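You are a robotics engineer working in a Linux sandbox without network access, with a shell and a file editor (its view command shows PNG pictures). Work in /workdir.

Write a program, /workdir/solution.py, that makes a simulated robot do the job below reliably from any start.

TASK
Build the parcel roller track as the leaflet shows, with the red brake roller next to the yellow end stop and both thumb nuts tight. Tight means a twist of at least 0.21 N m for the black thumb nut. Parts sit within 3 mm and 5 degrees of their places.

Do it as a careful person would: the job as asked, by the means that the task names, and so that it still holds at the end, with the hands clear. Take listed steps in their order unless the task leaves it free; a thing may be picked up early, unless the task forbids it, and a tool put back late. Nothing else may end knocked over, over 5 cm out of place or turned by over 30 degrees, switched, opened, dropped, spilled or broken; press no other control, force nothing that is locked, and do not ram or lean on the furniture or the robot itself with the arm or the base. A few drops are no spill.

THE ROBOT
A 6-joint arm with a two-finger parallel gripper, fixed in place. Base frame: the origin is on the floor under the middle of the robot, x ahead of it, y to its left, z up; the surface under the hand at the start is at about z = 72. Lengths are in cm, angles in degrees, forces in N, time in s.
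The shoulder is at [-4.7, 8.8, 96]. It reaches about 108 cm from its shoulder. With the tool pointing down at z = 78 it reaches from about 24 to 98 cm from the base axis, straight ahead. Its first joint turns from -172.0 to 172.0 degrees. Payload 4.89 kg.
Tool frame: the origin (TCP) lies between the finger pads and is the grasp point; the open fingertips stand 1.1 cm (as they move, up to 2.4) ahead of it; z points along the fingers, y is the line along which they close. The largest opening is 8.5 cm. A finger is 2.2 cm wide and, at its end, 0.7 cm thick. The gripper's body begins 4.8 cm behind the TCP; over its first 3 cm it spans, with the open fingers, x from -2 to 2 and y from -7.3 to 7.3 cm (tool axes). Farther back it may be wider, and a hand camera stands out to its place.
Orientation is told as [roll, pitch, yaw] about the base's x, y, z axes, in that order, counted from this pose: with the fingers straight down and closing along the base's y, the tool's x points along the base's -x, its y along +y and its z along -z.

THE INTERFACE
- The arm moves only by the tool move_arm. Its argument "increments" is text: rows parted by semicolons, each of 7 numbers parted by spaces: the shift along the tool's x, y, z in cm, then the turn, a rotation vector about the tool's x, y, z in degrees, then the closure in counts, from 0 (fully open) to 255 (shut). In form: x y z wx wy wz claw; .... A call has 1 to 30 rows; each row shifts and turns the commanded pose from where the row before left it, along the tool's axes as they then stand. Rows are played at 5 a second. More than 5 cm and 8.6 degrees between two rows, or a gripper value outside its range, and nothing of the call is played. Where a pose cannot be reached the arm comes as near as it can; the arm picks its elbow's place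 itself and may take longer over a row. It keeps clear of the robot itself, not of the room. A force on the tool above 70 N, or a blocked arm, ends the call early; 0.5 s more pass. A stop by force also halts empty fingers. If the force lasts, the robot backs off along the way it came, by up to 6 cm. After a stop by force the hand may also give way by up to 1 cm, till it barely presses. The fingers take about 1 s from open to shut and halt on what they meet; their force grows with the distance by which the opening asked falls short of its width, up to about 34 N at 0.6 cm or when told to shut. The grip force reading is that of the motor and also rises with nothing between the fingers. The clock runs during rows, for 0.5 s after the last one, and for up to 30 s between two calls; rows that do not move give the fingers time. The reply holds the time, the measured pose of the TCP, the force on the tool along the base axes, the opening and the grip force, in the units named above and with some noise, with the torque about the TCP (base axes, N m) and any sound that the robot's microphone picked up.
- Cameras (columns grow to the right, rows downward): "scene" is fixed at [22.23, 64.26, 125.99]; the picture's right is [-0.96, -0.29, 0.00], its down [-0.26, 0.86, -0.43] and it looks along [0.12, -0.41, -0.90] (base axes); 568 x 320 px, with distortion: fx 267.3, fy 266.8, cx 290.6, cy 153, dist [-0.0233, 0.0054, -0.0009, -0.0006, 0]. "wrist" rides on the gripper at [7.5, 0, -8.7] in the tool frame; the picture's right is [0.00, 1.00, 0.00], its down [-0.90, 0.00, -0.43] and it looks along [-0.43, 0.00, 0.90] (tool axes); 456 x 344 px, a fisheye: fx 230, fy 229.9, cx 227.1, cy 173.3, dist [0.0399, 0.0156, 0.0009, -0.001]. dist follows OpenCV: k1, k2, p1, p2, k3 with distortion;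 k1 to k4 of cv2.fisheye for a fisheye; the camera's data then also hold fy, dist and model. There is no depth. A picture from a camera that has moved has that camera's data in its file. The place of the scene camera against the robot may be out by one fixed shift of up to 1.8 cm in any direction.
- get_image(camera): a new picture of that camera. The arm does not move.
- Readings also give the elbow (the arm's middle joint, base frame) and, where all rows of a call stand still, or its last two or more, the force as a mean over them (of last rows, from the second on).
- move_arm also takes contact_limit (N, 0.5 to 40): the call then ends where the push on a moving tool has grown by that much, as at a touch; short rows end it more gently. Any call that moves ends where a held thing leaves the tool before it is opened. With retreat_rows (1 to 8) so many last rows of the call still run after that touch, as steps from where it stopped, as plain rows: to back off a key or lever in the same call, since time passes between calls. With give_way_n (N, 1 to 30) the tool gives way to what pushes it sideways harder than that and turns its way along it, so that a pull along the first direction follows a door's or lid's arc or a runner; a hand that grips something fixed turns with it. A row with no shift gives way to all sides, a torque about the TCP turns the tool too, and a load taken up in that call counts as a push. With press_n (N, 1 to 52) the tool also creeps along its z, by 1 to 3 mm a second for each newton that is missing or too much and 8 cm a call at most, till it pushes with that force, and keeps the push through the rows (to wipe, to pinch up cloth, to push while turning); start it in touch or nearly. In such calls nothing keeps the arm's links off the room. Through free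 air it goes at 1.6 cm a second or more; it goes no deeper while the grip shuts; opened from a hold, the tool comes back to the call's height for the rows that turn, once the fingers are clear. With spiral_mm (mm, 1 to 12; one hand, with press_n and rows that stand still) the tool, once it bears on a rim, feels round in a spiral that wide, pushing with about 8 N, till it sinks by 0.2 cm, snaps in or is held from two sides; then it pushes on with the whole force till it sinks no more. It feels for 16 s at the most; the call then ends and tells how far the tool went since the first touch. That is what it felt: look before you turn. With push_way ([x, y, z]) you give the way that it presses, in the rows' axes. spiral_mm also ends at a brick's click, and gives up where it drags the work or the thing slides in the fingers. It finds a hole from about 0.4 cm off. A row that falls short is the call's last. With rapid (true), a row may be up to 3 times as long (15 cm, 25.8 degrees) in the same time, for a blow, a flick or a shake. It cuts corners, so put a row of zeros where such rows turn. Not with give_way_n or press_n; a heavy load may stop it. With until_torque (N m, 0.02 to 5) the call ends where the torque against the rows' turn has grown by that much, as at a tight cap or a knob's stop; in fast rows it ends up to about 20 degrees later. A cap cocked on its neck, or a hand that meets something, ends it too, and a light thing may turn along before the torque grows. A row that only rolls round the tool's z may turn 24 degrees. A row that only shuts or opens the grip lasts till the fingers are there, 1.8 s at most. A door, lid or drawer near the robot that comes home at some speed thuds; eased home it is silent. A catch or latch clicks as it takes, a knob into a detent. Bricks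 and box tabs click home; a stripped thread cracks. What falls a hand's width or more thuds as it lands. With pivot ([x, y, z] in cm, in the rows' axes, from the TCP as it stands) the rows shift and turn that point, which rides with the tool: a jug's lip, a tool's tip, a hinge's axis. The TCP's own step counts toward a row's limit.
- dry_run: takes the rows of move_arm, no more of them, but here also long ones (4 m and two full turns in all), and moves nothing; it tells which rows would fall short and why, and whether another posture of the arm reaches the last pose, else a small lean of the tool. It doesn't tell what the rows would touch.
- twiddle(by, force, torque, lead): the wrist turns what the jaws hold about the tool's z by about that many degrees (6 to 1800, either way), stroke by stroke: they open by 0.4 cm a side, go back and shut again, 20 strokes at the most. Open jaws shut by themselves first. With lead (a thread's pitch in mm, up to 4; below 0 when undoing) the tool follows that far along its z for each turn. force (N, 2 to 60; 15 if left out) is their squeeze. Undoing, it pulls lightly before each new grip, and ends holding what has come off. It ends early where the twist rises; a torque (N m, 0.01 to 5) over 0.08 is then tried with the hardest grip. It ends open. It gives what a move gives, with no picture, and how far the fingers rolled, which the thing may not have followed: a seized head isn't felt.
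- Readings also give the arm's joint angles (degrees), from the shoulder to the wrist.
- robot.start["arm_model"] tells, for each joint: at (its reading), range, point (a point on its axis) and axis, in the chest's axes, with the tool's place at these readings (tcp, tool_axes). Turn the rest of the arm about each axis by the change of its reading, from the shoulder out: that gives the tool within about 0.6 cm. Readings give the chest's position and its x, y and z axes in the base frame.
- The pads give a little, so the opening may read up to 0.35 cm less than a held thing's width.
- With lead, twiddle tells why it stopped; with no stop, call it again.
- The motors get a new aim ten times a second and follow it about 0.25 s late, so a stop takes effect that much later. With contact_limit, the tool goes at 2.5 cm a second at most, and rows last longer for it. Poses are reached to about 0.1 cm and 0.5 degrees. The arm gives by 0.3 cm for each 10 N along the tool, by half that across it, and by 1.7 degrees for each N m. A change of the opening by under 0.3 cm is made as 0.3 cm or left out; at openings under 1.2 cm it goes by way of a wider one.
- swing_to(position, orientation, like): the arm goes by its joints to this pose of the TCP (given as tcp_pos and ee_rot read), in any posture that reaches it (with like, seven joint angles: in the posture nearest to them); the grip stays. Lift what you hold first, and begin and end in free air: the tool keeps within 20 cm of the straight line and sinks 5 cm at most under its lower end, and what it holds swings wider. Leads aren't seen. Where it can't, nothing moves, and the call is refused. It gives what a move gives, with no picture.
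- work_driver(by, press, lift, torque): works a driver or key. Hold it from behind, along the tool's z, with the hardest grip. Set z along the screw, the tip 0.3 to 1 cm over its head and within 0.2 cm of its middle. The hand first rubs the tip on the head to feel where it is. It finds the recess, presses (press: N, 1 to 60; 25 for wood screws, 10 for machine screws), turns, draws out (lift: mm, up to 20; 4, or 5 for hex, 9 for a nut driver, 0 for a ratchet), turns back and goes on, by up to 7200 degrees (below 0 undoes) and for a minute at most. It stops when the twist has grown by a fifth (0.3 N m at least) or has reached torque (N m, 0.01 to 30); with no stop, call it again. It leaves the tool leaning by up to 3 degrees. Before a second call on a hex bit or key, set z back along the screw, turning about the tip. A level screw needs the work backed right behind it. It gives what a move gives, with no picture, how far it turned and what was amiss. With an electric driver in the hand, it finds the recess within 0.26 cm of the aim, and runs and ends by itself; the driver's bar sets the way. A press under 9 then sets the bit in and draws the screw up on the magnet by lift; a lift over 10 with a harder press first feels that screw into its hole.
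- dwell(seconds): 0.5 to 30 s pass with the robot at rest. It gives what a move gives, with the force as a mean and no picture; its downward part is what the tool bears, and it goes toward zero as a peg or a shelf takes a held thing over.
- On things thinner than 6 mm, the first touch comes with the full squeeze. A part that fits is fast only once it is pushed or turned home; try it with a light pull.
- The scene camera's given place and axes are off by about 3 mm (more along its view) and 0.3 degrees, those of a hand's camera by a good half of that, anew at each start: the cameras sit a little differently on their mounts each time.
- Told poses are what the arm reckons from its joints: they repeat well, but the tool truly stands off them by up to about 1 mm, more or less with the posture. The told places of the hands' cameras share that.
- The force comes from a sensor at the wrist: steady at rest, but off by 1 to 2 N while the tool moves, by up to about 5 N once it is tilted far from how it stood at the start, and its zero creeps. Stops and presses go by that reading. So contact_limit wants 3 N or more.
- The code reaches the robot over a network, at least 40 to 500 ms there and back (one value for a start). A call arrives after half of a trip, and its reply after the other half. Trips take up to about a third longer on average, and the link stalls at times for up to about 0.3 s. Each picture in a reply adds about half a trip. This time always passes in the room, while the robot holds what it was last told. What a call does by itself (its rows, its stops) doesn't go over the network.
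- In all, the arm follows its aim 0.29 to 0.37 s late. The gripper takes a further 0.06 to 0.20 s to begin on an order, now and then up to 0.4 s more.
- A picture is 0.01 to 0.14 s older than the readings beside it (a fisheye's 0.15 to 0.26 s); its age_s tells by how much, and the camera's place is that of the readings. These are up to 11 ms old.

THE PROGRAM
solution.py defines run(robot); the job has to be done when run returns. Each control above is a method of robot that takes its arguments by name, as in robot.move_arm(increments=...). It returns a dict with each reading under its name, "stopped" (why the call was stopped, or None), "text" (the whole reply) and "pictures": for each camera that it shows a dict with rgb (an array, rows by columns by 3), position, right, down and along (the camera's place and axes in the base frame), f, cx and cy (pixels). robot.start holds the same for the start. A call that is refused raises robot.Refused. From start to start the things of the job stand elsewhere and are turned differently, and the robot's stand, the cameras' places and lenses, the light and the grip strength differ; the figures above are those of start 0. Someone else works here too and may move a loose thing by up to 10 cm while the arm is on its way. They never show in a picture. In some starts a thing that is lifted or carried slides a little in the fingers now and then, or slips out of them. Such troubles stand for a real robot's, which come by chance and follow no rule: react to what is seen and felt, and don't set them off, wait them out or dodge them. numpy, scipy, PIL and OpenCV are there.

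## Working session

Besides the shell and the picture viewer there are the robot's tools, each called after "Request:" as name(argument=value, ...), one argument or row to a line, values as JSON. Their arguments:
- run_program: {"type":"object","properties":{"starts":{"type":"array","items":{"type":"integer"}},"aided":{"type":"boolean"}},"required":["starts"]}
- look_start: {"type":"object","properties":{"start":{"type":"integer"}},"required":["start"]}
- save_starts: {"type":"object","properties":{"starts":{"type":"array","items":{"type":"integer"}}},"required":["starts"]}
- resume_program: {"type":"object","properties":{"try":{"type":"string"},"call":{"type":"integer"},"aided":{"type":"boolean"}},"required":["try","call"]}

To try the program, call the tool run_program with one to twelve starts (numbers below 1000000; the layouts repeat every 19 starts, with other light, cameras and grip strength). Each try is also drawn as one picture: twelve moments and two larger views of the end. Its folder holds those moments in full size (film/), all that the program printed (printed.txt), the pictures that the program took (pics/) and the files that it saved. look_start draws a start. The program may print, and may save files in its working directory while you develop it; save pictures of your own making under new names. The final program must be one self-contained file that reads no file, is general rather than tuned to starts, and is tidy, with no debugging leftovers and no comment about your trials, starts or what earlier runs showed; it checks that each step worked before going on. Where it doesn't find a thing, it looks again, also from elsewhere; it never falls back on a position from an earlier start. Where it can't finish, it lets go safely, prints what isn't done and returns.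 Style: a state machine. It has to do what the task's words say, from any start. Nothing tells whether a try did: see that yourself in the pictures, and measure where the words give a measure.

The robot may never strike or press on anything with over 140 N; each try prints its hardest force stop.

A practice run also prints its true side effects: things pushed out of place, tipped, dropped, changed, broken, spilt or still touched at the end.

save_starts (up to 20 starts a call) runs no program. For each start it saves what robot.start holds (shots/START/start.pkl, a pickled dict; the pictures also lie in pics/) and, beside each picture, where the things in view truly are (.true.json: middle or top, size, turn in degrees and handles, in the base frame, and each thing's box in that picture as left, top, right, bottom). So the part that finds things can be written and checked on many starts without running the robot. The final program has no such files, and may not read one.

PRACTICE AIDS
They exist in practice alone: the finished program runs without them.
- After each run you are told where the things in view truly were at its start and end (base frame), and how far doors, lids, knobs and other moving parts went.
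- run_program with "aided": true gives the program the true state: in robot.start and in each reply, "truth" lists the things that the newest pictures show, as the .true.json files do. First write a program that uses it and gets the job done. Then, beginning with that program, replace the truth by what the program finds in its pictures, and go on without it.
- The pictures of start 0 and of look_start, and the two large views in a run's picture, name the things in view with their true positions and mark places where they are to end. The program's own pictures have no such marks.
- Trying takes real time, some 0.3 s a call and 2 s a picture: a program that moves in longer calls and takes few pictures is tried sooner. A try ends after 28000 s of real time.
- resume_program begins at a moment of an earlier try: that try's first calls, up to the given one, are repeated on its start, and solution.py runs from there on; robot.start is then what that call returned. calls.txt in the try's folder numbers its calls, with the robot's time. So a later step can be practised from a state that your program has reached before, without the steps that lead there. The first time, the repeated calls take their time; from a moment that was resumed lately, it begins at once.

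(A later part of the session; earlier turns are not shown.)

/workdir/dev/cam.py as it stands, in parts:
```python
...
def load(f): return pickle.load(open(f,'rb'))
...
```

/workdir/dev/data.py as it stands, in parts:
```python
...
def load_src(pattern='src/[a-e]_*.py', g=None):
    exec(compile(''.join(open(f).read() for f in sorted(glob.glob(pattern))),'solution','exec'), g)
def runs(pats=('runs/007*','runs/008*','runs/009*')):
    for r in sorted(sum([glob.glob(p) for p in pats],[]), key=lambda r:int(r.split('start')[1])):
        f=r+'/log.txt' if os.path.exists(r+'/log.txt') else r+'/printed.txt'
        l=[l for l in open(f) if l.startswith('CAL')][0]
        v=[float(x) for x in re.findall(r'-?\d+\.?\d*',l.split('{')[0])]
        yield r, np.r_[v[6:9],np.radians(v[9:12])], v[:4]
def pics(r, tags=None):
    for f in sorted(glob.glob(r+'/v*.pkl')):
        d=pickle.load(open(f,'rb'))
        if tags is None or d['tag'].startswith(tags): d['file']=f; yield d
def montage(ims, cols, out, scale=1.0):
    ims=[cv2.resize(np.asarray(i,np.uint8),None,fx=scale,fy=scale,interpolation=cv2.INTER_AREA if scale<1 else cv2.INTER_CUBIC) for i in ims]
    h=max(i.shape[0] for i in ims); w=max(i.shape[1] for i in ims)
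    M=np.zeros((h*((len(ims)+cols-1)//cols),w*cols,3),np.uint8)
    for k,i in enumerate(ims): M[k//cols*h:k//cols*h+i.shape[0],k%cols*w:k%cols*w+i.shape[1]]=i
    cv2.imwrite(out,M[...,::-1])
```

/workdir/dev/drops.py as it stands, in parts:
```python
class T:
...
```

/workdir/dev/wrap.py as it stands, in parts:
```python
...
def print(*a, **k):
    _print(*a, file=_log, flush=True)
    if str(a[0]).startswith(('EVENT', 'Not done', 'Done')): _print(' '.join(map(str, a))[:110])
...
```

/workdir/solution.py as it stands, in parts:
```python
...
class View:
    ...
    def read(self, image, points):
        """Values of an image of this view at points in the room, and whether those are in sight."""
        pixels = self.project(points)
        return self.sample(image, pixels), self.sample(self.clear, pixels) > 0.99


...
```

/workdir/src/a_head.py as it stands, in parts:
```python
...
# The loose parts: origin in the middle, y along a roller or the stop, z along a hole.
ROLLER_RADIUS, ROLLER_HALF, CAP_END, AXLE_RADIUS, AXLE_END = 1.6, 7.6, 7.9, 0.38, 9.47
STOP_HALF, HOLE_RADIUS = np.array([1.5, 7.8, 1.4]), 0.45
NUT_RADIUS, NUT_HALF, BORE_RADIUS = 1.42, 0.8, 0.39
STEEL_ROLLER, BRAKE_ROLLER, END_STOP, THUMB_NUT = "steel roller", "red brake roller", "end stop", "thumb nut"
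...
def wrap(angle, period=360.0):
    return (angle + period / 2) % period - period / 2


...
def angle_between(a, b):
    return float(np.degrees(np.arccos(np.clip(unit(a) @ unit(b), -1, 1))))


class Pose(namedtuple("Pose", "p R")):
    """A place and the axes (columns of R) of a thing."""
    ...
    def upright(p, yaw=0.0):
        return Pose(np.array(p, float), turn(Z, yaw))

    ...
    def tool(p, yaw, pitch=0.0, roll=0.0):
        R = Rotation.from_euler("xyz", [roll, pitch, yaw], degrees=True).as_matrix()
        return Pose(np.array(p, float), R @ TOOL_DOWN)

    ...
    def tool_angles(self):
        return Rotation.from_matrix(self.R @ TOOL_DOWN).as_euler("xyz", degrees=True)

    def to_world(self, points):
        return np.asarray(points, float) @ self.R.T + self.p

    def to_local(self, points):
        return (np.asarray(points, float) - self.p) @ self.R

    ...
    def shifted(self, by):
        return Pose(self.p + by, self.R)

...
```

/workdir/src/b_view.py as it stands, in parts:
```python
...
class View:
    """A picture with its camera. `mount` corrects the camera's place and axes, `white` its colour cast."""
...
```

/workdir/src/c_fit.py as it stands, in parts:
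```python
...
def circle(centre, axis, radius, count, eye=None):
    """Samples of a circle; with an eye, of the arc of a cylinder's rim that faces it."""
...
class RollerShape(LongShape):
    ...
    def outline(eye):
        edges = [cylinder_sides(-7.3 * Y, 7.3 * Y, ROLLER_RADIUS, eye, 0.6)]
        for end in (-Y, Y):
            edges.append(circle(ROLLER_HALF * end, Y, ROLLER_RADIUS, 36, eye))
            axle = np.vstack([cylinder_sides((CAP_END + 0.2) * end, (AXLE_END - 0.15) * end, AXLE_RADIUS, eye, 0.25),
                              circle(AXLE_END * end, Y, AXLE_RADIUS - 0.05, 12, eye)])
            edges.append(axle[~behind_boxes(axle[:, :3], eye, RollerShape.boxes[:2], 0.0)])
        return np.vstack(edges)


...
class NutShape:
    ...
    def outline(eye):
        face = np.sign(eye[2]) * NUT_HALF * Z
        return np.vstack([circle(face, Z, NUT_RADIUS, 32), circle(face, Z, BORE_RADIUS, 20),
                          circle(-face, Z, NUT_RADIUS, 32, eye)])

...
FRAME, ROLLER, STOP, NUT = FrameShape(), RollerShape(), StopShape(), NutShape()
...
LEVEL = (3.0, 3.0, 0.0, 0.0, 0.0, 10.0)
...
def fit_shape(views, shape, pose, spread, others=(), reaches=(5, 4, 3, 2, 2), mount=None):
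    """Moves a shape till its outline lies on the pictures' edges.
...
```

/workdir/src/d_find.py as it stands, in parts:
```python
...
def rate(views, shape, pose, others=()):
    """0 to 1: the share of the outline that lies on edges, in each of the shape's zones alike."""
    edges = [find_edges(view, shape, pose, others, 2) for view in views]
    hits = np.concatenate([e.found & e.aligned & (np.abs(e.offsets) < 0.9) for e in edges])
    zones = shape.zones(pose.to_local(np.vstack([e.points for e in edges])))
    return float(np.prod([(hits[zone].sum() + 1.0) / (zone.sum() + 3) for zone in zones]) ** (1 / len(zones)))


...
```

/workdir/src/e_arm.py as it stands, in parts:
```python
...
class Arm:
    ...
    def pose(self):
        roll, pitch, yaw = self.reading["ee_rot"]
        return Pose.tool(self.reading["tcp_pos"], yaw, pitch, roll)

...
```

View /workdir/tmp/m.png

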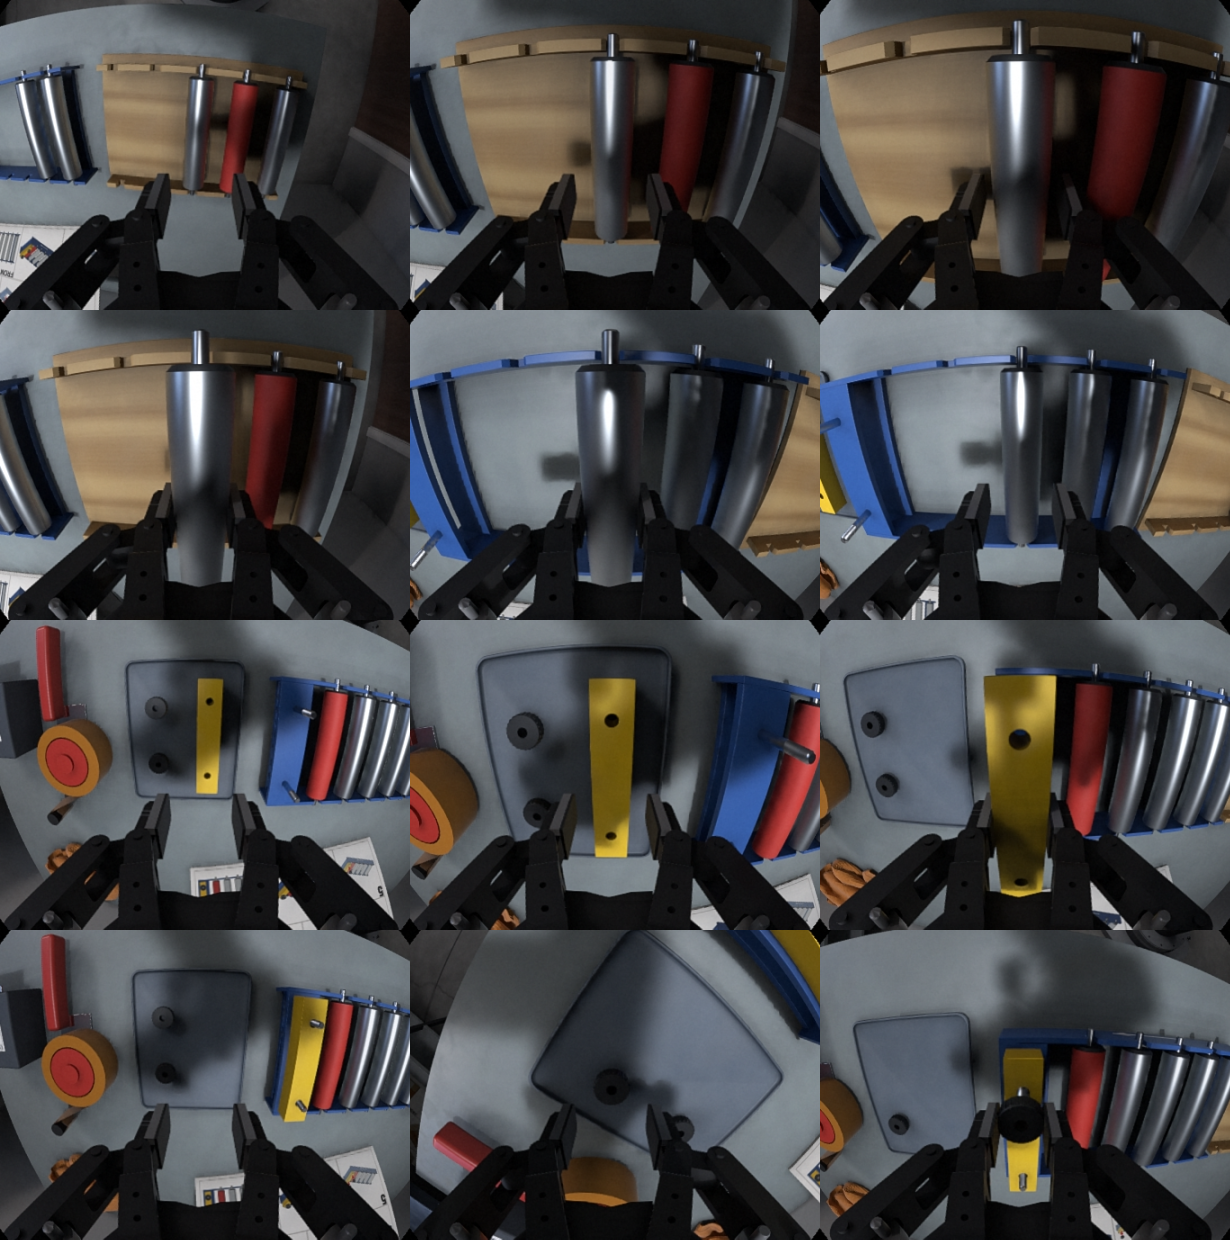

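```bash
cd /workdir && export OMP_NUM_THREADS=1 && cat > tmp/h1.py <<'E'
import sys; sys.path.insert(0,'dev'); from data import *
load_src(g=globals())
kind=sys.argv[1]; shape={'steel':ROLLER,'brake':ROLLER,'stop':STOP,'nut':NUT}[kind]
hold={'steel':.8,'brake':.8,'stop':1.3,'nut':1.75}[kind]
SH=lambda n: ROLLER if n.endswith('roller') else STOP if n.endswith('stop') else NUT if n.endswith('nut') else None
rng=np.random.default_rng(0); E=[]
for r,m,F in runs():
    F=Pose.upright(F[:3],F[3])
    for d in pics(r,('over '+kind,)):
        rd=d['reading']
        if rd['width']<2: continue
        v=View(d,rd['width'],m); T=Pose.tool(rd['tcp_pos'],rd['ee_rot'][2],rd['ee_rot'][1],rd['ee_rot'][0])
        ts=[t for t in d['truth'] if SH(t['name'])]
        t=min(ts,key=lambda t:np.linalg.norm(np.array(t['centre'])-T.p))
        ft=[u for u in d['truth'] if 'frame' in u['name']][0]; FT=Pose.upright(ft['centre'][:2]+[72],ft['yaw'])
        others=[(SH(u['name']),Pose.upright(u['centre'],u['yaw'])) for u in ts if u is not t]
        P=Pose.upright(T.to_world([rng.normal()*.15,0,hold]),T.tool_angles()[2]-90)
        t0=time.time()
        sp={ROLLER:(.05,.5,.5,2,0,.3),STOP:(.05,.5,.5,2,.5,.3),NUT:(.1,.4,.4,2,2,0)}[shape]
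        fs=[fit_shape([v],shape,P.shifted([0,0,dz]),sp,reaches=(5,4,3,2,2)) for dz in (0,-.5,.5,-1)]
        rs=[rate([v],shape,f.pose) for f in fs]; f=fs[int(np.argmax(rs))]
        g=fit_shape([v],FRAME,F,LEVEL,others+[(shape,f.pose)])
        e=g.pose.to_local(f.pose.p)-FT.to_local(t['centre']); E.append(np.r_[e,max(rs),g.support])
        print(r[14:],d['file'][-7:-4],np.round(rs,2),'err',e.round(2),'inhand',T.to_local(f.pose.p).round(2),'tilt %.1f yaw %.1f'%(angle_between(f.pose.R[:,2],Z),wrap(f.pose.yaw-P.yaw)),'frame %.2f %d'%(g.support,g.count),(g.pose.p-F.p)[:2].round(2),'%.1f'%(g.pose.yaw-F.yaw)) if np.abs(e).max()>.17 or max(rs)<.6 or g.support<.55 or len(sys.argv)>2 else 0
E=np.array(E); print(len(E),'mean',E.mean(0).round(2),'sd',E.std(0).round(2),'min',E.min(0).round(2),'max',E.max(0).round(2))
E
(python3 tmp/h1.py steel; python3 tmp/h1.py brake) > tmp/o1.txt & (python3 tmp/h1.py stop; python3 tmp/h1.py nut) > tmp/o2.txt; wait; cat tmp/o1.txt tmp/o2.txt
```

```text
1 043 [0.57 0.56 0.57 0.57] err [0.02 0.01 0.  ] inhand [0.05 0.04 0.74] tilt 0.1 yaw -0.0 frame 0.79 93 [-0.04  0.03] 0.1
1 064 [0.57 0.57 0.58 0.57] err [0.03 0.08 0.06] inhand [-0.01  0.03  0.65] tilt 0.4 yaw 0.0 frame 0.82 97 [-0.03  0.  ] 0.0
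2 061 [0.56 0.56 0.57 0.54] err [ 0.07 -0.04  0.05] inhand [0.07 0.03 0.75] tilt 0.7 yaw -0.1 frame 0.83 108 [-0.04 -0.03] 0.1
3 023 [0.57 0.57 0.57 0.57] err [-0.02  0.11  0.11] inhand [-0.03  0.03  0.69] tilt 0.7 yaw -0.0 frame 0.80 80 [-0.03 -0.05] 0.1
3 043 [0.56 0.35 0.56 0.34] err [-0.03 -0.01 -0.02] inhand [0.07 0.04 0.77] tilt 0.3 yaw -0.0 frame 0.78 84 [-0.03 -0.05] -0.0
3 062 [0.53 0.54 0.53 0.55] err [ 0.01 -0.02  0.01] inhand [0.04 0.03 0.78] tilt 0.1 yaw 0.1 frame 0.83 103 [-0.03 -0.05] -0.0
3 096 [0.54 0.57 0.54 0.57] err [-0.05 -0.02  0.01] inhand [-0.04  0.04  0.79] tilt 0.9 yaw -0.1 frame 0.89 113 [-0.01 -0.03] -0.0
4 023 [0.37 0.3  0.37 0.29] err [0.08 0.5  0.12] inhand [-0.35  0.01  0.75] tilt 0.2 yaw 0.1 frame 0.82 83 [ 0.03 -0.03] 0.1
4 042 [0.56 0.57 0.55 0.57] err [ 0.06  0.11 -0.02] inhand [-0.05  0.02  0.77] tilt 0.4 yaw 0.1 frame 0.83 106 [-0.02  0.02] 0.0
4 061 [0.37 0.37 0.55 0.32] err [0.12 0.06 0.06] inhand [0.05 0.02 0.74] tilt 0.5 yaw 0.1 frame 0.82 97 [-0.02 -0.01] 0.0
4 081 [0.57 0.57 0.56 0.55] err [ 0.1  -0.02  0.01] inhand [0.02 0.04 0.7 ] tilt 0.1 yaw -0.0 frame 0.87 103 [-0.02  0.02] 0.0
5 023 [0.57 0.57 0.57 0.58] err [ 0.   -0.07 -0.02] inhand [-0.06 -0.02  1.13] tilt 0.0 yaw 0.2 frame 0.84 92 [-0.    0.04] 0.0
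5 042 [0.59 0.59 0.59 0.58] err [ 0.02  0.01 -0.01] inhand [ 0.   -0.    0.75] tilt 0.2 yaw 0.1 frame 0.80 105 [-0.05  0.03] 0.0
5 080 [0.53 0.59 0.52 0.58] err [ 0.06  0.03 -0.02] inhand [0.01 0.   1.08] tilt 0.3 yaw 0.1 frame 0.85 111 [-0.02  0.  ] 0.0
6 044 [0.51 0.51 0.52 0.44] err [-0.01 -0.38  0.04] inhand [ 0.28 -0.02  0.69] tilt 0.1 yaw 0.0 frame 0.87 104 [0.   0.01] -0.0
6 080 [0.55 0.55 0.53 0.53] err [-0.02 -0.04 -0.07] inhand [-0.06 -0.    0.9 ] tilt 0.9 yaw -0.1 frame 0.88 113 [-0.01  0.01] -0.0
7 023 [0.59 0.58 0.59 0.59] err [0.   0.01 0.02] inhand [0.   0.03 0.75] tilt 0.4 yaw 0.2 frame 0.82 82 [ 0.02 -0.01] 0.0
8 023 [0.57 0.58 0.57 0.58] err [-0.02 -0.01  0.  ] inhand [-0.04  0.    0.77] tilt 0.9 yaw 0.2 frame 0.85 84 [0.04 0.02] -0.0
8 042 [0.54 0.56 0.55 0.57] err [-0.04 -0.01  0.06] inhand [-0.01  0.02  0.7 ] tilt 0.3 yaw 0.1 frame 0.81 101 [-0.02  0.01] 0.0
8 064 [0.52 0.52 0.54 0.51] err [0.05 0.06 0.18] inhand [0.02 0.01 0.61] tilt 1.5 yaw 0.0 frame 0.80 96 [-0.    0.01] -0.0
8 083 [0.55 0.54 0.53 0.39] err [-0.04  0.03 -0.03] inhand [0.04 0.01 0.77] tilt 0.6 yaw 0.1 frame 0.85 104 [ 0.01 -0.01] 0.0
9 023 [0.6  0.6  0.6  0.59] err [0.03 0.14 0.08] inhand [-0.    0.01  0.78] tilt 0.1 yaw 0.0 frame 0.80 82 [-0.01  0.04] -0.0
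9 043 [0.58 0.58 0.59 0.58] err [0.05 0.1  0.04] inhand [0.03 0.02 0.68] tilt 0.1 yaw 0.1 frame 0.80 93 [-0.03  0.04] -0.0
9 064 [0.58 0.58 0.58 0.58] err [0.04 0.1  0.06] inhand [-0.07  0.01  0.75] tilt 0.3 yaw -0.1 frame 0.80 104 [-0.03  0.04] -0.0
10 023 [0.56 0.56 0.55 0.49] err [ 0.03 -0.29  0.03] inhand [ 0.18 -0.01  0.87] tilt 0.0 yaw -0.1 frame 0.81 83 [-0.01  0.03] 0.1
10 043 [0.58 0.58 0.57 0.59] err [ 0.08 -0.03 -0.09] inhand [ 0.04 -0.03  0.81] tilt 0.3 yaw 0.1 frame 0.77 105 [-0.02 -0.  ] 0.0
10 063 [0.57 0.55 0.57 0.55] err [ 0.05 -0.03 -0.05] inhand [-0.01 -0.01  0.81] tilt 0.2 yaw -0.1 frame 0.83 105 [-0.02  0.01] 0.0
10 082 [0.55 0.54 0.55 0.56] err [ 0.   -0.06 -0.09] inhand [ 0.   -0.02  0.88] tilt 0.9 yaw 0.0 frame 0.84 105 [ 0.02 -0.01] 0.0
11 023 [0.51 0.51 0.54 0.46] err [ 0.03 -0.29  0.04] inhand [ 0.32 -0.01  0.82] tilt 0.6 yaw 0.2 frame 0.87 81 [0.01 0.  ] 0.0
11 042 [0.59 0.59 0.59 0.59] err [ 0.03 -0.02  0.07] inhand [ 0.01 -0.    0.71] tilt 0.0 yaw 0.1 frame 0.83 105 [-0.01 -0.  ] 0.0
11 061 [0.51 0.51 0.52 0.46] err [ 0.01 -0.31 -0.01] inhand [0.26 0.   0.79] tilt 0.3 yaw 0.1 frame 0.83 100 [-0.04 -0.02] 0.0
11 080 [0.53 0.45 0.53 0.46] err [ 0.05 -0.39  0.06] inhand [0.33 0.   0.8 ] tilt 0.3 yaw -0.0 frame 0.87 102 [-0.03 -0.03] 0.0
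12 023 [0.58 0.59 0.54 0.59] err [ 0.05 -0.04 -0.03] inhand [-0.02  0.    0.78] tilt 0.6 yaw 0.0 frame 0.84 83 [-0.    0.06] 0.0
12 042 [0.55 0.55 0.56 0.55] err [0.07 0.02 0.12] inhand [-0.01 -0.02  0.68] tilt 0.9 yaw 0.1 frame 0.80 103 [-0.03  0.03] 0.0
12 062 [0.59 0.57 0.59 0.57] err [ 0.03 -0.04  0.11] inhand [0.05 0.   0.71] tilt 0.8 yaw 0.1 frame 0.84 108 [-0.04  0.01] 0.0
12 081 [0.55 0.57 0.55 0.57] err [ 0.08 -0.    0.07] inhand [0.03 0.01 0.84] tilt 0.6 yaw -0.0 frame 0.87 105 [-0.03 -0.01] 0.0
13 023 [0.53 0.54 0.53 0.54] err [-0.   -0.37 -0.05] inhand [0.26 0.   0.76] tilt 0.3 yaw 0.0 frame 0.88 81 [-0.04 -0.01] 0.0
13 045 [0.52 0.53 0.51 0.53] err [ 0.09 -0.33 -0.04] inhand [0.34 0.02 1.16] tilt 0.3 yaw 0.0 frame 0.84 100 [-0.05  0.01] -0.0
13 065 [0.51 0.52 0.51 0.52] err [ 0.03 -0.31 -0.02] inhand [0.24 0.01 0.74] tilt 0.2 yaw -0.0 frame 0.78 95 [-0.06  0.  ] 0.0
13 085 [0.52 0.52 0.52 0.5 ] err [0.08 0.04 0.05] inhand [-0.01  0.    1.22] tilt 0.3 yaw 0.0 frame 0.89 107 [-0.05 -0.02] 0.0
14 061 [0.57 0.58 0.57 0.59] err [ 0.11  0.01 -0.01] inhand [0.09 0.04 0.79] tilt 0.1 yaw 0.1 frame 0.88 112 [-0.02 -0.04] 0.0
14 080 [0.57 0.55 0.58 0.51] err [0.07 0.02 0.12] inhand [0.01 0.   0.62] tilt 0.1 yaw -0.1 frame 0.87 106 [ 0.02 -0.03] 0.0
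15 023 [0.6  0.58 0.57 0.58] err [-0.   -0.03  0.05] inhand [ 0.04 -0.01  0.75] tilt 0.9 yaw 0.1 frame 0.82 82 [0.02 0.03] 0.0
15 044 [0.57 0.57 0.57 0.57] err [ 0.08 -0.04  0.12] inhand [-0.02 -0.01  0.67] tilt 0.9 yaw 0.2 frame 0.81 108 [-0.02  0.01] 0.0
15 066 [0.57 0.57 0.57 0.57] err [0.02 0.04 0.1 ] inhand [-0.02  0.    0.63] tilt 1.3 yaw -0.0 frame 0.84 107 [-0.04  0.01] 0.0
15 085 [0.36 0.35 0.38 0.37] err [0.   0.25 0.09] inhand [-0.16 -0.02  0.72] tilt 0.1 yaw -0.0 frame 0.87 109 [-0.02 -0.01] 0.0
16 023 [0.56 0.56 0.57 0.55] err [-0.02  0.02  0.04] inhand [-0.   -0.    0.76] tilt 1.1 yaw -0.1 frame 0.82 92 [-0.   -0.03] 0.1
16 043 [0.54 0.55 0.54 0.56] err [ 0.01 -0.01  0.03] inhand [ 0.01 -0.    0.73] tilt 0.3 yaw 0.1 frame 0.82 107 [-0.03 -0.03] 0.0
16 064 [0.54 0.57 0.56 0.53] err [-0.    0.02 -0.02] inhand [-0.    0.01  1.13] tilt 0.6 yaw -0.2 frame 0.87 111 [-0.01 -0.01] 0.0
16 083 [0.53 0.53 0.53 0.47] err [ 0.   -0.26  0.04] inhand [0.33 0.04 0.73] tilt 0.2 yaw -0.2 frame 0.87 100 [-0.03 -0.02] 0.0
18 023 [0.59 0.59 0.59 0.58] err [ 0.02  0.02 -0.04] inhand [0.03 0.   0.76] tilt 0.5 yaw -0.0 frame 0.80 80 [ 0.02 -0.03] -0.0
18 043 [0.58 0.58 0.58 0.59] err [ 0.02  0.06 -0.05] inhand [ 0.01 -0.02  0.75] tilt 0.6 yaw 0.1 frame 0.78 105 [-0.03 -0.01] 0.1
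18 062 [0.58 0.58 0.58 0.58] err [0.04 0.05 0.04] inhand [ 0.06 -0.01  0.75] tilt 0.3 yaw 0.0 frame 0.83 106 [ 0.01 -0.02] 0.0
18 082 [0.55 0.54 0.57 0.54] err [ 0.02 -0.4   0.03] inhand [0.34 0.01 0.84] tilt 0.3 yaw -0.1 frame 0.91 107 [-0.01  0.02] 0.0
67 mean [ 0.02 -0.03  0.02  0.57  0.84] sd [0.04 0.15 0.05 0.04 0.03] min [-0.06 -0.4  -0.09  0.37  0.77] max [0.12 0.5  0.18 0.63 0.91]
3 116 [0.57 0.57 0.56 0.57] err [-0.05 -0.06  0.1 ] inhand [ 0.03 -0.    0.7 ] tilt 0.1 yaw 0.0 frame 0.84 84 [ 0.02 -0.01] -0.1
4 100 [0.57 0.57 0.55 0.56] err [ 0.01 -0.08  0.09] inhand [0.01 0.03 0.71] tilt 0.0 yaw 0.1 frame 0.78 70 [-0.   -0.01] 0.0
8 103 [0.42 0.47 0.45 0.44] err [ 0.01 -0.32 -0.02] inhand [0.28 0.02 0.82] tilt 0.4 yaw -0.2 frame 0.85 82 [0.01 0.  ] 0.0
12 101 [0.57 0.57 0.6  0.57] err [0.07 0.   0.03] inhand [-0.04 -0.    0.63] tilt 0.9 yaw 0.2 frame 0.87 82 [-0.02 -0.01] 0.0
13 104 [0.58 0.57 0.59 0.57] err [0.04 0.12 0.04] inhand [-0.05 -0.01  0.71] tilt 0.8 yaw -0.1 frame 0.83 79 [-0.01 -0.02] 0.0
14 099 [0.42 0.38 0.42 0.38] err [0.04 0.24 0.04] inhand [-0.33  0.01  0.74] tilt 0.1 yaw -0.1 frame 0.83 79 [ 0.03 -0.05] -0.1
15 104 [0.58 0.59 0.57 0.59] err [-0.02  0.07  0.04] inhand [-0.1  -0.01  1.21] tilt 0.1 yaw 0.1 frame 0.84 80 [ 0.01 -0.02] -0.0
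16 103 [0.59 0.6  0.59 0.51] err [-0.01  0.08  0.02] inhand [-0.03  0.01  0.95] tilt 0.0 yaw -0.2 frame 0.87 81 [-0.01 -0.01] 0.0
16 mean [0.01 0.   0.03 0.59 0.84] sd [0.03 0.11 0.05 0.06 0.03] min [-0.05 -0.32 -0.07  0.42  0.78] max [0.07 0.24 0.1  0.64 0.89]
1 124 [0.62 0.5  0.61 0.49] err [-0.01  0.17 -0.  ] inhand [-0.08  0.01  1.29] tilt 0.4 yaw -0.2 frame 0.96 87 [ 0.   -0.01] -0.0
3 135 [0.63 0.53 0.63 0.53] err [-0.06 -0.19  0.03] inhand [-0.03  0.06  1.27] tilt 0.2 yaw 0.0 frame 0.95 99 [-0.02  0.02] -0.1
9 124 [0.62 0.64 0.6  0.64] err [-0.01 -0.11 -0.41] inhand [ 0.1  -0.02  1.65] tilt 2.2 yaw -0.1 frame 0.94 91 [-0.01 -0.03] 0.1
16 mean [ 0.02 -0.01 -0.03  0.63  0.93] sd [0.05 0.1  0.11 0.01 0.03] min [-0.08 -0.19 -0.41  0.61  0.88] max [0.11 0.17 0.06 0.66 0.97]
1 143 [0.54 0.12 0.5  0.23] err [ 0.02  0.3  -0.11] inhand [-0.16  0.03  1.92] tilt 0.4 yaw -0.0 frame 0.89 114 [ 0. -0.] -0.1
2 140 [0.66 0.53 0.23 0.21] err [ 0.05 -0.18  0.14] inhand [0.21 0.02 1.92] tilt 1.6 yaw -0.0 frame 0.89 104 [ 0.   -0.05] 0.2
3 179 [0.54 0.23 0.51 0.29] err [ 0.01 -0.33  0.18] inhand [0.07 0.02 1.49] tilt 0.1 yaw 0.0 frame 0.78 88 [-0.01  0.02] 0.2
4 142 [0.54 0.22 0.55 0.21] err [-0.02 -0.24  0.07] inhand [0.17 0.04 1.64] tilt 1.9 yaw -0.0 frame 0.78 91 [-0.01 -0.02] -0.0
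5 138 [0.6  0.6  0.22 0.21] err [ 0.05  0.22 -0.19] inhand [-0.19  0.    1.95] tilt 0.3 yaw -0.0 frame 0.86 104 [-0.02 -0.02] 0.1
5 157 [0.66 0.67 0.25 0.64] err [-0.05  0.48 -0.37] inhand [-0.2  -0.03  2.22] tilt 0.2 yaw 0.0 frame 0.83 81 [ 0.05 -0.04] 0.1
7 140 [0.59 0.57 0.22 0.46] err [-0.05  0.17 -0.18] inhand [-0.18  0.03  2.02] tilt 0.3 yaw 0.0 frame 0.85 100 [-0.01 -0.05] 0.0
7 160 [0.66 0.48 0.19 0.33] err [-0.05  0.11 -0.19] inhand [-0.09  0.03  1.99] tilt 0.5 yaw 0.0 frame 0.78 83 [ 0.02 -0.1 ] 0.1
8 146 [0.3  0.5  0.2  0.57] err [-0.    0.6  -0.74] inhand [-0.55  0.03  2.57] tilt 1.8 yaw -0.0 frame 0.74 93 [-0.05 -0.11] -0.2
9 144 [0.56 0.55 0.32 0.3 ] err [-0.06  0.1  -0.19] inhand [-0.19  0.01  1.88] tilt 0.2 yaw 0.0 frame 0.85 111 [-0.02 -0.01] -0.1
9 167 [0.58 0.6  0.23 0.22] err [-0.03  0.14 -0.33] inhand [-0.21  0.02  2.02] tilt 0.6 yaw -0.0 frame 0.79 85 [ 0.01 -0.04] -0.1
10 141 [0.63 0.65 0.3  0.28] err [-0.    0.39 -0.41] inhand [-0.17 -0.02  2.12] tilt 0.8 yaw -0.0 frame 0.85 111 [-0.01 -0.  ] 0.1
13 144 [0.61 0.55 0.14 0.21] err [ 0.11  0.27 -0.15] inhand [-0.16 -0.02  1.95] tilt 0.3 yaw -0.0 frame 0.85 102 [-0.01 -0.02] -0.1
13 166 [0.55 0.46 0.54 0.23] err [ 0.12  0.07 -0.14] inhand [-0.08 -0.02  1.88] tilt 0.2 yaw -0.0 frame 0.84 77 [-0.04 -0.04] -0.0
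14 141 [0.6  0.16 0.6  0.15] err [ 0.03 -0.08 -0.  ] inhand [0.01 0.01 1.74] tilt 1.1 yaw 0.0 frame 0.92 109 [ 0.02 -0.06] -0.1
15 143 [0.58 0.56 0.24 0.29] err [ 0.04  0.25 -0.2 ] inhand [-0.1  -0.01  1.9 ] tilt 0.9 yaw -0.0 frame 0.83 101 [-0.02 -0.04] -0.0
15 162 [0.62 0.54 0.29 0.27] err [ 0.02  0.3  -0.21] inhand [-0.05 -0.02  1.99] tilt 0.4 yaw -0.0 frame 0.80 83 [ 0.02 -0.04] -0.0
16 163 [0.59 0.12 0.2  0.35] err [-0.08  0.26 -0.18] inhand [-0.04  0.03  1.81] tilt 0.8 yaw 0.0 frame 0.71 67 [ 0.02 -0.07] -0.0
18 142 [0.65 0.13 0.62 0.21] err [ 0.01  0.24 -0.22] inhand [-0.19  0.03  1.67] tilt 0.4 yaw -0.0 frame 0.85 105 [-0.02  0.  ] 0.1
18 161 [0.59 0.66 0.28 0.32] err [ 0.04  0.24 -0.22] inhand [-0.18  0.02  2.05] tilt 0.3 yaw -0.0 frame 0.78 89 [-0.   -0.02] -0.0
32 mean [-0.01  0.11 -0.13  0.63  0.81] sd [0.05 0.2  0.17 0.05 0.06] min [-0.09 -0.33 -0.74  0.54  0.68] max [0.12 0.6  0.18 0.74 0.92]
```

```bash
cd /workdir && cat > tmp/m5.py <<'E'
import sys; sys.path.insert(0,'dev'); from data import *
ims=[]
for f,box in (('runs/009_start11/v023.pkl',(167,10,287,100)),('runs/008_start4/v023.pkl',(167,10,287,100)),('runs/009_start14/v099.pkl',(167,10,287,100)),('runs/009_start10/v141.pkl',(167,160,287,250)),('runs/009_start8/v146.pkl',(167,160,287,250)),('runs/007_start3/v179.pkl',(167,160,287,250))):
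    im=pickle.load(open(f,'rb'))['rgb'][box[1]:box[3],box[0]:box[2]]
    ims.append(255*(im/255.)**.55)
montage(ims,3,'tmp/m.png',3.2)
E
python3 tmp/m5.py
```

```text
(no output)
```

View /workdir/tmp/m.png

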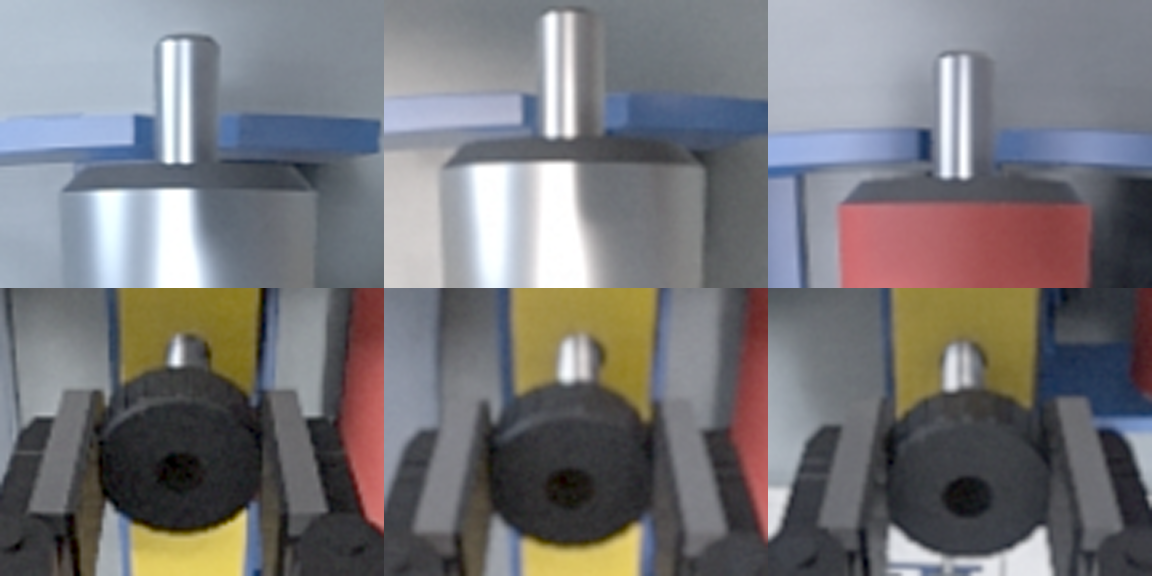

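```bash
cd /workdir && export OMP_NUM_THREADS=1 && python3 - <<'E'
import re
p='src/c_fit.py'; s=open(p).read()
s=s.replace("""            edges.append(circle(ROLLER_HALF * end, Y, ROLLER_RADIUS, 36, eye))
""","""            edges += [circle(ROLLER_HALF * end, Y, ROLLER_RADIUS, 36, eye), circle(CAP_END * end, Y, CAP_RADIUS, 24, eye)]
""")
s=s.replace("""        return np.vstack([circle(face, Z, NUT_RADIUS, 32), circle(face, Z, BORE_RADIUS, 20),
                          circle(-face, Z, NUT_RADIUS, 32, eye)])""","""        rim = face * (1 - NUT_CHAMFER / NUT_HALF)
        return np.vstack([circle(rim, Z, NUT_RADIUS, 32), circle(face, Z, BORE_RADIUS, 20),
                          circle(-rim, Z, NUT_RADIUS, 32, eye)])""")
open(p,'w').write(s)
p='src/a_head.py'; s=open(p).read()
s=s.replace("ROLLER_RADIUS, ROLLER_HALF, CAP_END, AXLE_RADIUS, AXLE_END = 1.6, 7.6, 7.9, 0.38, 9.47","ROLLER_RADIUS, ROLLER_HALF, CAP_RADIUS, CAP_END, AXLE_RADIUS, AXLE_END = 1.6, 7.6, 1.3, 7.9, 0.38, 9.47")
s=s.replace("NUT_RADIUS, NUT_HALF, BORE_RADIUS = 1.42, 0.8, 0.39","NUT_RADIUS, NUT_HALF, NUT_CHAMFER, BORE_RADIUS = 1.42, 0.8, 0.1, 0.39")
open(p,'w').write(s)
p='tmp/h1.py'; s=open(p).read()
s=s.replace("fs=[fit_shape([v],shape,P.shifted([0,0,dz]),sp,reaches=(5,4,3,2,2)) for dz in (0,-.5,.5,-1)]","fs=[fit_shape([v],shape,P.shifted(T.R@[dx,0,dz]),sp,reaches=(5,4,3,2,2)) for dz in (0,.5,-.4) for dx in ((0,-.3,.3) if shape is not NUT else (0,))]")
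s=s.replace("rs=[rate([v],shape,f.pose) for f in fs]","rs=[f.support for f in fs]").replace("np.round(rs,2)","round(max(rs),2)").replace("max(rs)<.6","max(rs)<.5")
s=s.replace("NUT:(.1,.4,.4,2,2,0)","NUT:(.05,float(os.environ.get('NX',.05)),.4,.5,.5,0)").replace("STOP:(.05,.5,.5,2,.5,.3)","STOP:(.05,.3,.4,1,.3,.3)").replace("rng.normal()*.15","rng.normal()*(.15 if shape is not NUT else .07)")
s=s.replace("kind=sys.argv[1];","exec(os.environ.get('SET',''));kind=sys.argv[1];")
open(p,'w').write(s)
E
(python3 tmp/h1.py steel; python3 tmp/h1.py brake; python3 tmp/h1.py stop) > tmp/o1.txt & (for s in "NUT_CHAMFER=.1" "NUT_CHAMFER=.15" "NUT_CHAMFER=.1;NUT_RADIUS=1.4" "NUT_CHAMFER=.1;BORE_RADIUS=.36"; do echo $s; SET=$s python3 tmp/h1.py nut | tail -1;  NX=.3 SET=$s python3 tmp/h1.py nut | tail -1; done) > tmp/o2.txt; wait; cat tmp/o1.txt tmp/o2.txt
```

```text
4 023 0.86 err [0.08 0.18 0.1 ] inhand [-0.03  0.01  0.77] tilt 0.4 yaw 0.1 frame 0.83 81 [ 0.03 -0.03] 0.1
15 044 0.92 err [ 0.08 -0.03  0.17] inhand [-0.02 -0.01  0.62] tilt 1.3 yaw 0.2 frame 0.81 108 [-0.02  0.01] 0.0
67 mean [0.02 0.01 0.04 0.9  0.84] sd [0.04 0.06 0.05 0.05 0.03] min [-0.06 -0.11 -0.08  0.77  0.77] max [0.12 0.18 0.17 0.98 0.91]
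16 mean [0.02 0.01 0.04 0.91 0.84] sd [0.03 0.06 0.06 0.05 0.03] min [-0.05 -0.07 -0.06  0.8   0.77] max [0.07 0.11 0.13 0.98 0.89]
1 124 0.86 err [-0.01  0.17  0.01] inhand [-0.07  0.01  1.28] tilt 0.3 yaw -0.2 frame 0.96 87 [ 0.   -0.01] -0.0
3 135 0.91 err [-0.06 -0.19  0.03] inhand [-0.03  0.06  1.27] tilt 0.2 yaw 0.0 frame 0.95 99 [-0.02  0.02] -0.1
16 mean [ 0.01 -0.01 -0.    0.91  0.93] sd [0.06 0.1  0.04 0.04 0.03] min [-0.08 -0.19 -0.07  0.85  0.88] max [0.11 0.17 0.07 0.98 0.97]
NUT_CHAMFER=.1
32 mean [0.   0.04 0.01 0.66 0.81] sd [0.05 0.15 0.1  0.08 0.06] min [-0.08 -0.3  -0.19  0.51  0.68] max [0.1  0.37 0.23 0.83 0.92]
32 mean [-0.   -0.    0.04  0.76  0.8 ] sd [0.05 0.24 0.19 0.07 0.06] min [-0.08 -0.36 -0.41  0.62  0.68] max [0.11 0.49 0.3  0.89 0.92]
NUT_CHAMFER=.15
32 mean [0.   0.04 0.01 0.63 0.8 ] sd [0.05 0.15 0.22 0.09 0.06] min [-0.08 -0.3  -1.1   0.47  0.68] max [0.1  0.38 0.26 0.85 0.92]
32 mean [-0.    0.12 -0.02  0.74  0.81] sd [0.05 0.24 0.23 0.08 0.06] min [-0.07 -0.53 -0.27  0.56  0.68] max [0.1  0.46 0.87 0.91 0.92]
NUT_CHAMFER=.1;NUT_RADIUS=1.4
32 mean [0.   0.04 0.03 0.66 0.81] sd [0.05 0.15 0.1  0.05 0.06] min [-0.07 -0.3  -0.18  0.54  0.68] max [0.1  0.36 0.25 0.77 0.92]
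32 mean [-0.   -0.01  0.07  0.76  0.8 ] sd [0.05 0.24 0.2  0.07 0.06] min [-0.08 -0.44 -0.3   0.59  0.68] max [0.11 0.42 0.4  0.89 0.92]
NUT_CHAMFER=.1;BORE_RADIUS=.36
32 mean [ 0.01  0.05 -0.01  0.6   0.8 ] sd [0.05 0.15 0.23 0.07 0.06] min [-0.08 -0.29 -1.14  0.47  0.68] max [0.1  0.37 0.22 0.76 0.92]
32 mean [ 0.    0.18 -0.12  0.67  0.8 ] sd [0.05 0.18 0.14 0.06 0.06] min [-0.07 -0.35 -0.42  0.56  0.68] max [0.11 0.49 0.25 0.83 0.92]
```

```bash
cd /workdir && export OMP_NUM_THREADS=1 && cat > tmp/l1.py <<'E'
import sys; sys.path.insert(0,'dev'); from data import *
load_src(g=globals())
for r,m,F in runs():
    F=Pose.upright(F[:3],F[3]); T={}
    for d in pics(r,('frame','survey')):
        for t in d['truth']: T.setdefault(t['name'],t)
    if r.endswith('start1'): print([t for n,t in T.items() if 'leaf' in n or 'instr' in n])
    print(r[14:],F.p[:2].round(0),round(F.yaw),[(n[-9:],*F.to_local(t['centre']).round(0).astype(int).tolist(),round(t['foot_top_z'][1]-72)) for n,t in T.items() if not n.endswith(('roller','nut','stop','frame'))])
E
python3 tmp/l1.py | sed "s/'//g"; grep -h -A3 twid runs/00[3-6]*/printed.txt | cut -c1-330 | head -20
```

```text
[{name: roller track leaflet, centre: [86.8, 45.5, 85.3], size: [42.0, 19.3, 26.5], yaw: -59.0, tilt: 0, foot_top_z: [72.0, 98.5]}]
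1 [60. 26.] -52 [(stop tray, 26, 9, 0, 1), (k leaflet, 1, 33, 13, 26), (er cradle, -35, 2, 2, 4), ( tape gun, 43, 10, 3, 6), (ill label, 57, 6, 8, 8), (el feeder, 56, 9, 4, 8)]Traceback (most recent call last):
  File "/workdir/tmp/l1.py", line 8, in <module>
    print(r[14:],F.p[:2].round(0),round(F.yaw),[(n[-9:],*F.to_local(t['centre']).round(0).astype(int).tolist(),round(t['foot_top_z'][1]-72)) for n,t in T.items() if not n.endswith(('roller','nut','stop','frame'))])
                                                                                                                     ~^^^^^^^^^^^^^^
KeyError: 'foot_top_z'
```

```bash
cd /workdir && export OMP_NUM_THREADS=1 && sed -i "s/round(t\['foot_top_z'\]\[1\]-72)/round(t.get('foot_top_z',[0,72])[1]-72)/; s/n\[-9:\]/n[-5:]/" tmp/l1.py && python3 tmp/l1.py | sed "s/'//g; s/, /,/g"; grep -h -i twid runs/00[3-6]*/printed.txt | cut -c1-330 | head -8
```

```text
[{name: roller track leaflet,centre: [86.8,45.5,85.3],size: [42.0,19.3,26.5],yaw: -59.0,tilt: 0,foot_top_z: [72.0,98.5]}]
1 [60. 26.] -52 [( tray,26,9,0,1),(aflet,1,33,13,26),(radle,-35,2,2,4),(e gun,43,10,3,6),(label,57,6,8,8),(eeder,56,9,4,8)]
2 [46. 68.] 1 [(aflet,1,25,13,26),( tray,26,-4,0,1),(radle,-34,-2,2,4),(e gun,43,-4,3,6),(label,56,-10,8,8),(eeder,56,-7,4,8),(shirt,48,31,3,0)]
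3 [40. 69.] -4 [(aflet,8,24,13,26),( tray,27,-4,0,1),(radle,-34,-6,2,4),( flap,0,3,-21,0),( flap,3,3,-22,0),( flap,20,4,-21,0),( flap,24,5,-22,0),(e gun,44,-1,3,6),(label,57,-6,7,8),(eeder,57,-3,4,8)]
4 [65. 29.] -47 [( tray,26,4,0,1),(aflet,12,34,13,26),(radle,-34,8,2,4),(e gun,43,6,3,6),(label,56,0,8,8),(eeder,56,3,4,8)]
5 [35. 59.] 3 [( tray,27,0,0,1),(aflet,-5,34,13,26),(radle,-35,-4,2,4),(e gun,44,-1,3,6),(label,57,-7,8,8),(eeder,57,-4,4,8),(shirt,51,33,3,0)]
6 [40. 66.] 0 [(aflet,12,26,13,26),( tray,26,-2,0,1),(radle,-35,-2,2,4),(e gun,44,0,3,6)]
7 [45. 53.] -6 [( tray,26,4,0,1),(aflet,8,33,13,26),(radle,-33,-5,2,4),(e gun,43,6,3,6),(label,57,2,8,8),(eeder,56,5,4,8)]
8 [34. 68.] 3 [( tray,26,0,0,1),(aflet,12,33,13,26),(radle,-34,0,2,4),(e gun,44,0,3,6),(label,57,-7,8,8),(eeder,57,-4,4,8)]
9 [40. 50.] -7 [( tray,26,8,0,1),(aflet,1,36,13,26),(radle,-36,10,2,4),(e gun,43,11,3,6),(label,57,6,7,8),(eeder,56,9,4,8)]
10 [39. 53.] 5 [( tray,28,0,0,1),(aflet,6,34,13,26),(radle,-33,2,2,4),(e gun,45,-2,3,6),(label,57,-9,7,8),(eeder,58,-6,4,8)]
11 [38. 56.] 0 [(aflet,13,29,13,26),( tray,26,4,0,1),(radle,-33,6,2,4),(e gun,46,4,3,6),(label,59,-2,8,8),(eeder,59,1,4,8)]
12 [40. 68.] 6 [(aflet,13,26,13,26),( tray,26,-6,0,1),(radle,-34,12,2,4),(e gun,43,-7,3,6),(label,56,-15,7,8),(eeder,56,-12,4,8),(shirt,52,26,3,0)]
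13 [73. 32.] -53 [(aflet,-2,27,13,26),( tray,27,2,0,1),(radle,-33,-9,2,4),(e gun,45,2,3,6),(label,58,-2,8,8),(eeder,58,1,4,8)]
14 [39. 62.] 4 [(aflet,11,30,13,26),( tray,29,-2,0,1),(radle,-34,-2,2,4),( flap,2,11,-21,0),( flap,6,10,-22,0),( flap,23,9,-21,0),(e gun,45,0,3,6),(label,58,-7,8,8),(eeder,58,-4,4,8)]
15 [36. 54.] 1 [(aflet,4,27,13,26),( tray,26,-5,0,1),(radle,-35,-6,2,4),(e gun,43,-5,3,6),(label,56,-11,8,8),(eeder,56,-8,4,8),(shirt,49,29,3,0)]
16 [44. 68.] -1 [(aflet,10,23,13,26),( tray,26,-1,0,1),(radle,-34,-1,2,4),(e gun,45,-2,3,6),(label,58,-7,8,8),(eeder,58,-5,4,8),(shirt,49,33,3,0)]
17 [35. 52.] 5 [(aflet,12,29,13,26),( tray,28,-1,0,1),(radle,-35,10,2,4),(e gun,44,-5,3,6)]
18 [39. 55.] -8 [(aflet,-2,31,13,26),( tray,26,10,0,1),(radle,-33,-3,2,4),(e gun,44,6,3,6),(label,58,2,8,8),(eeder,58,5,4,8)]
```

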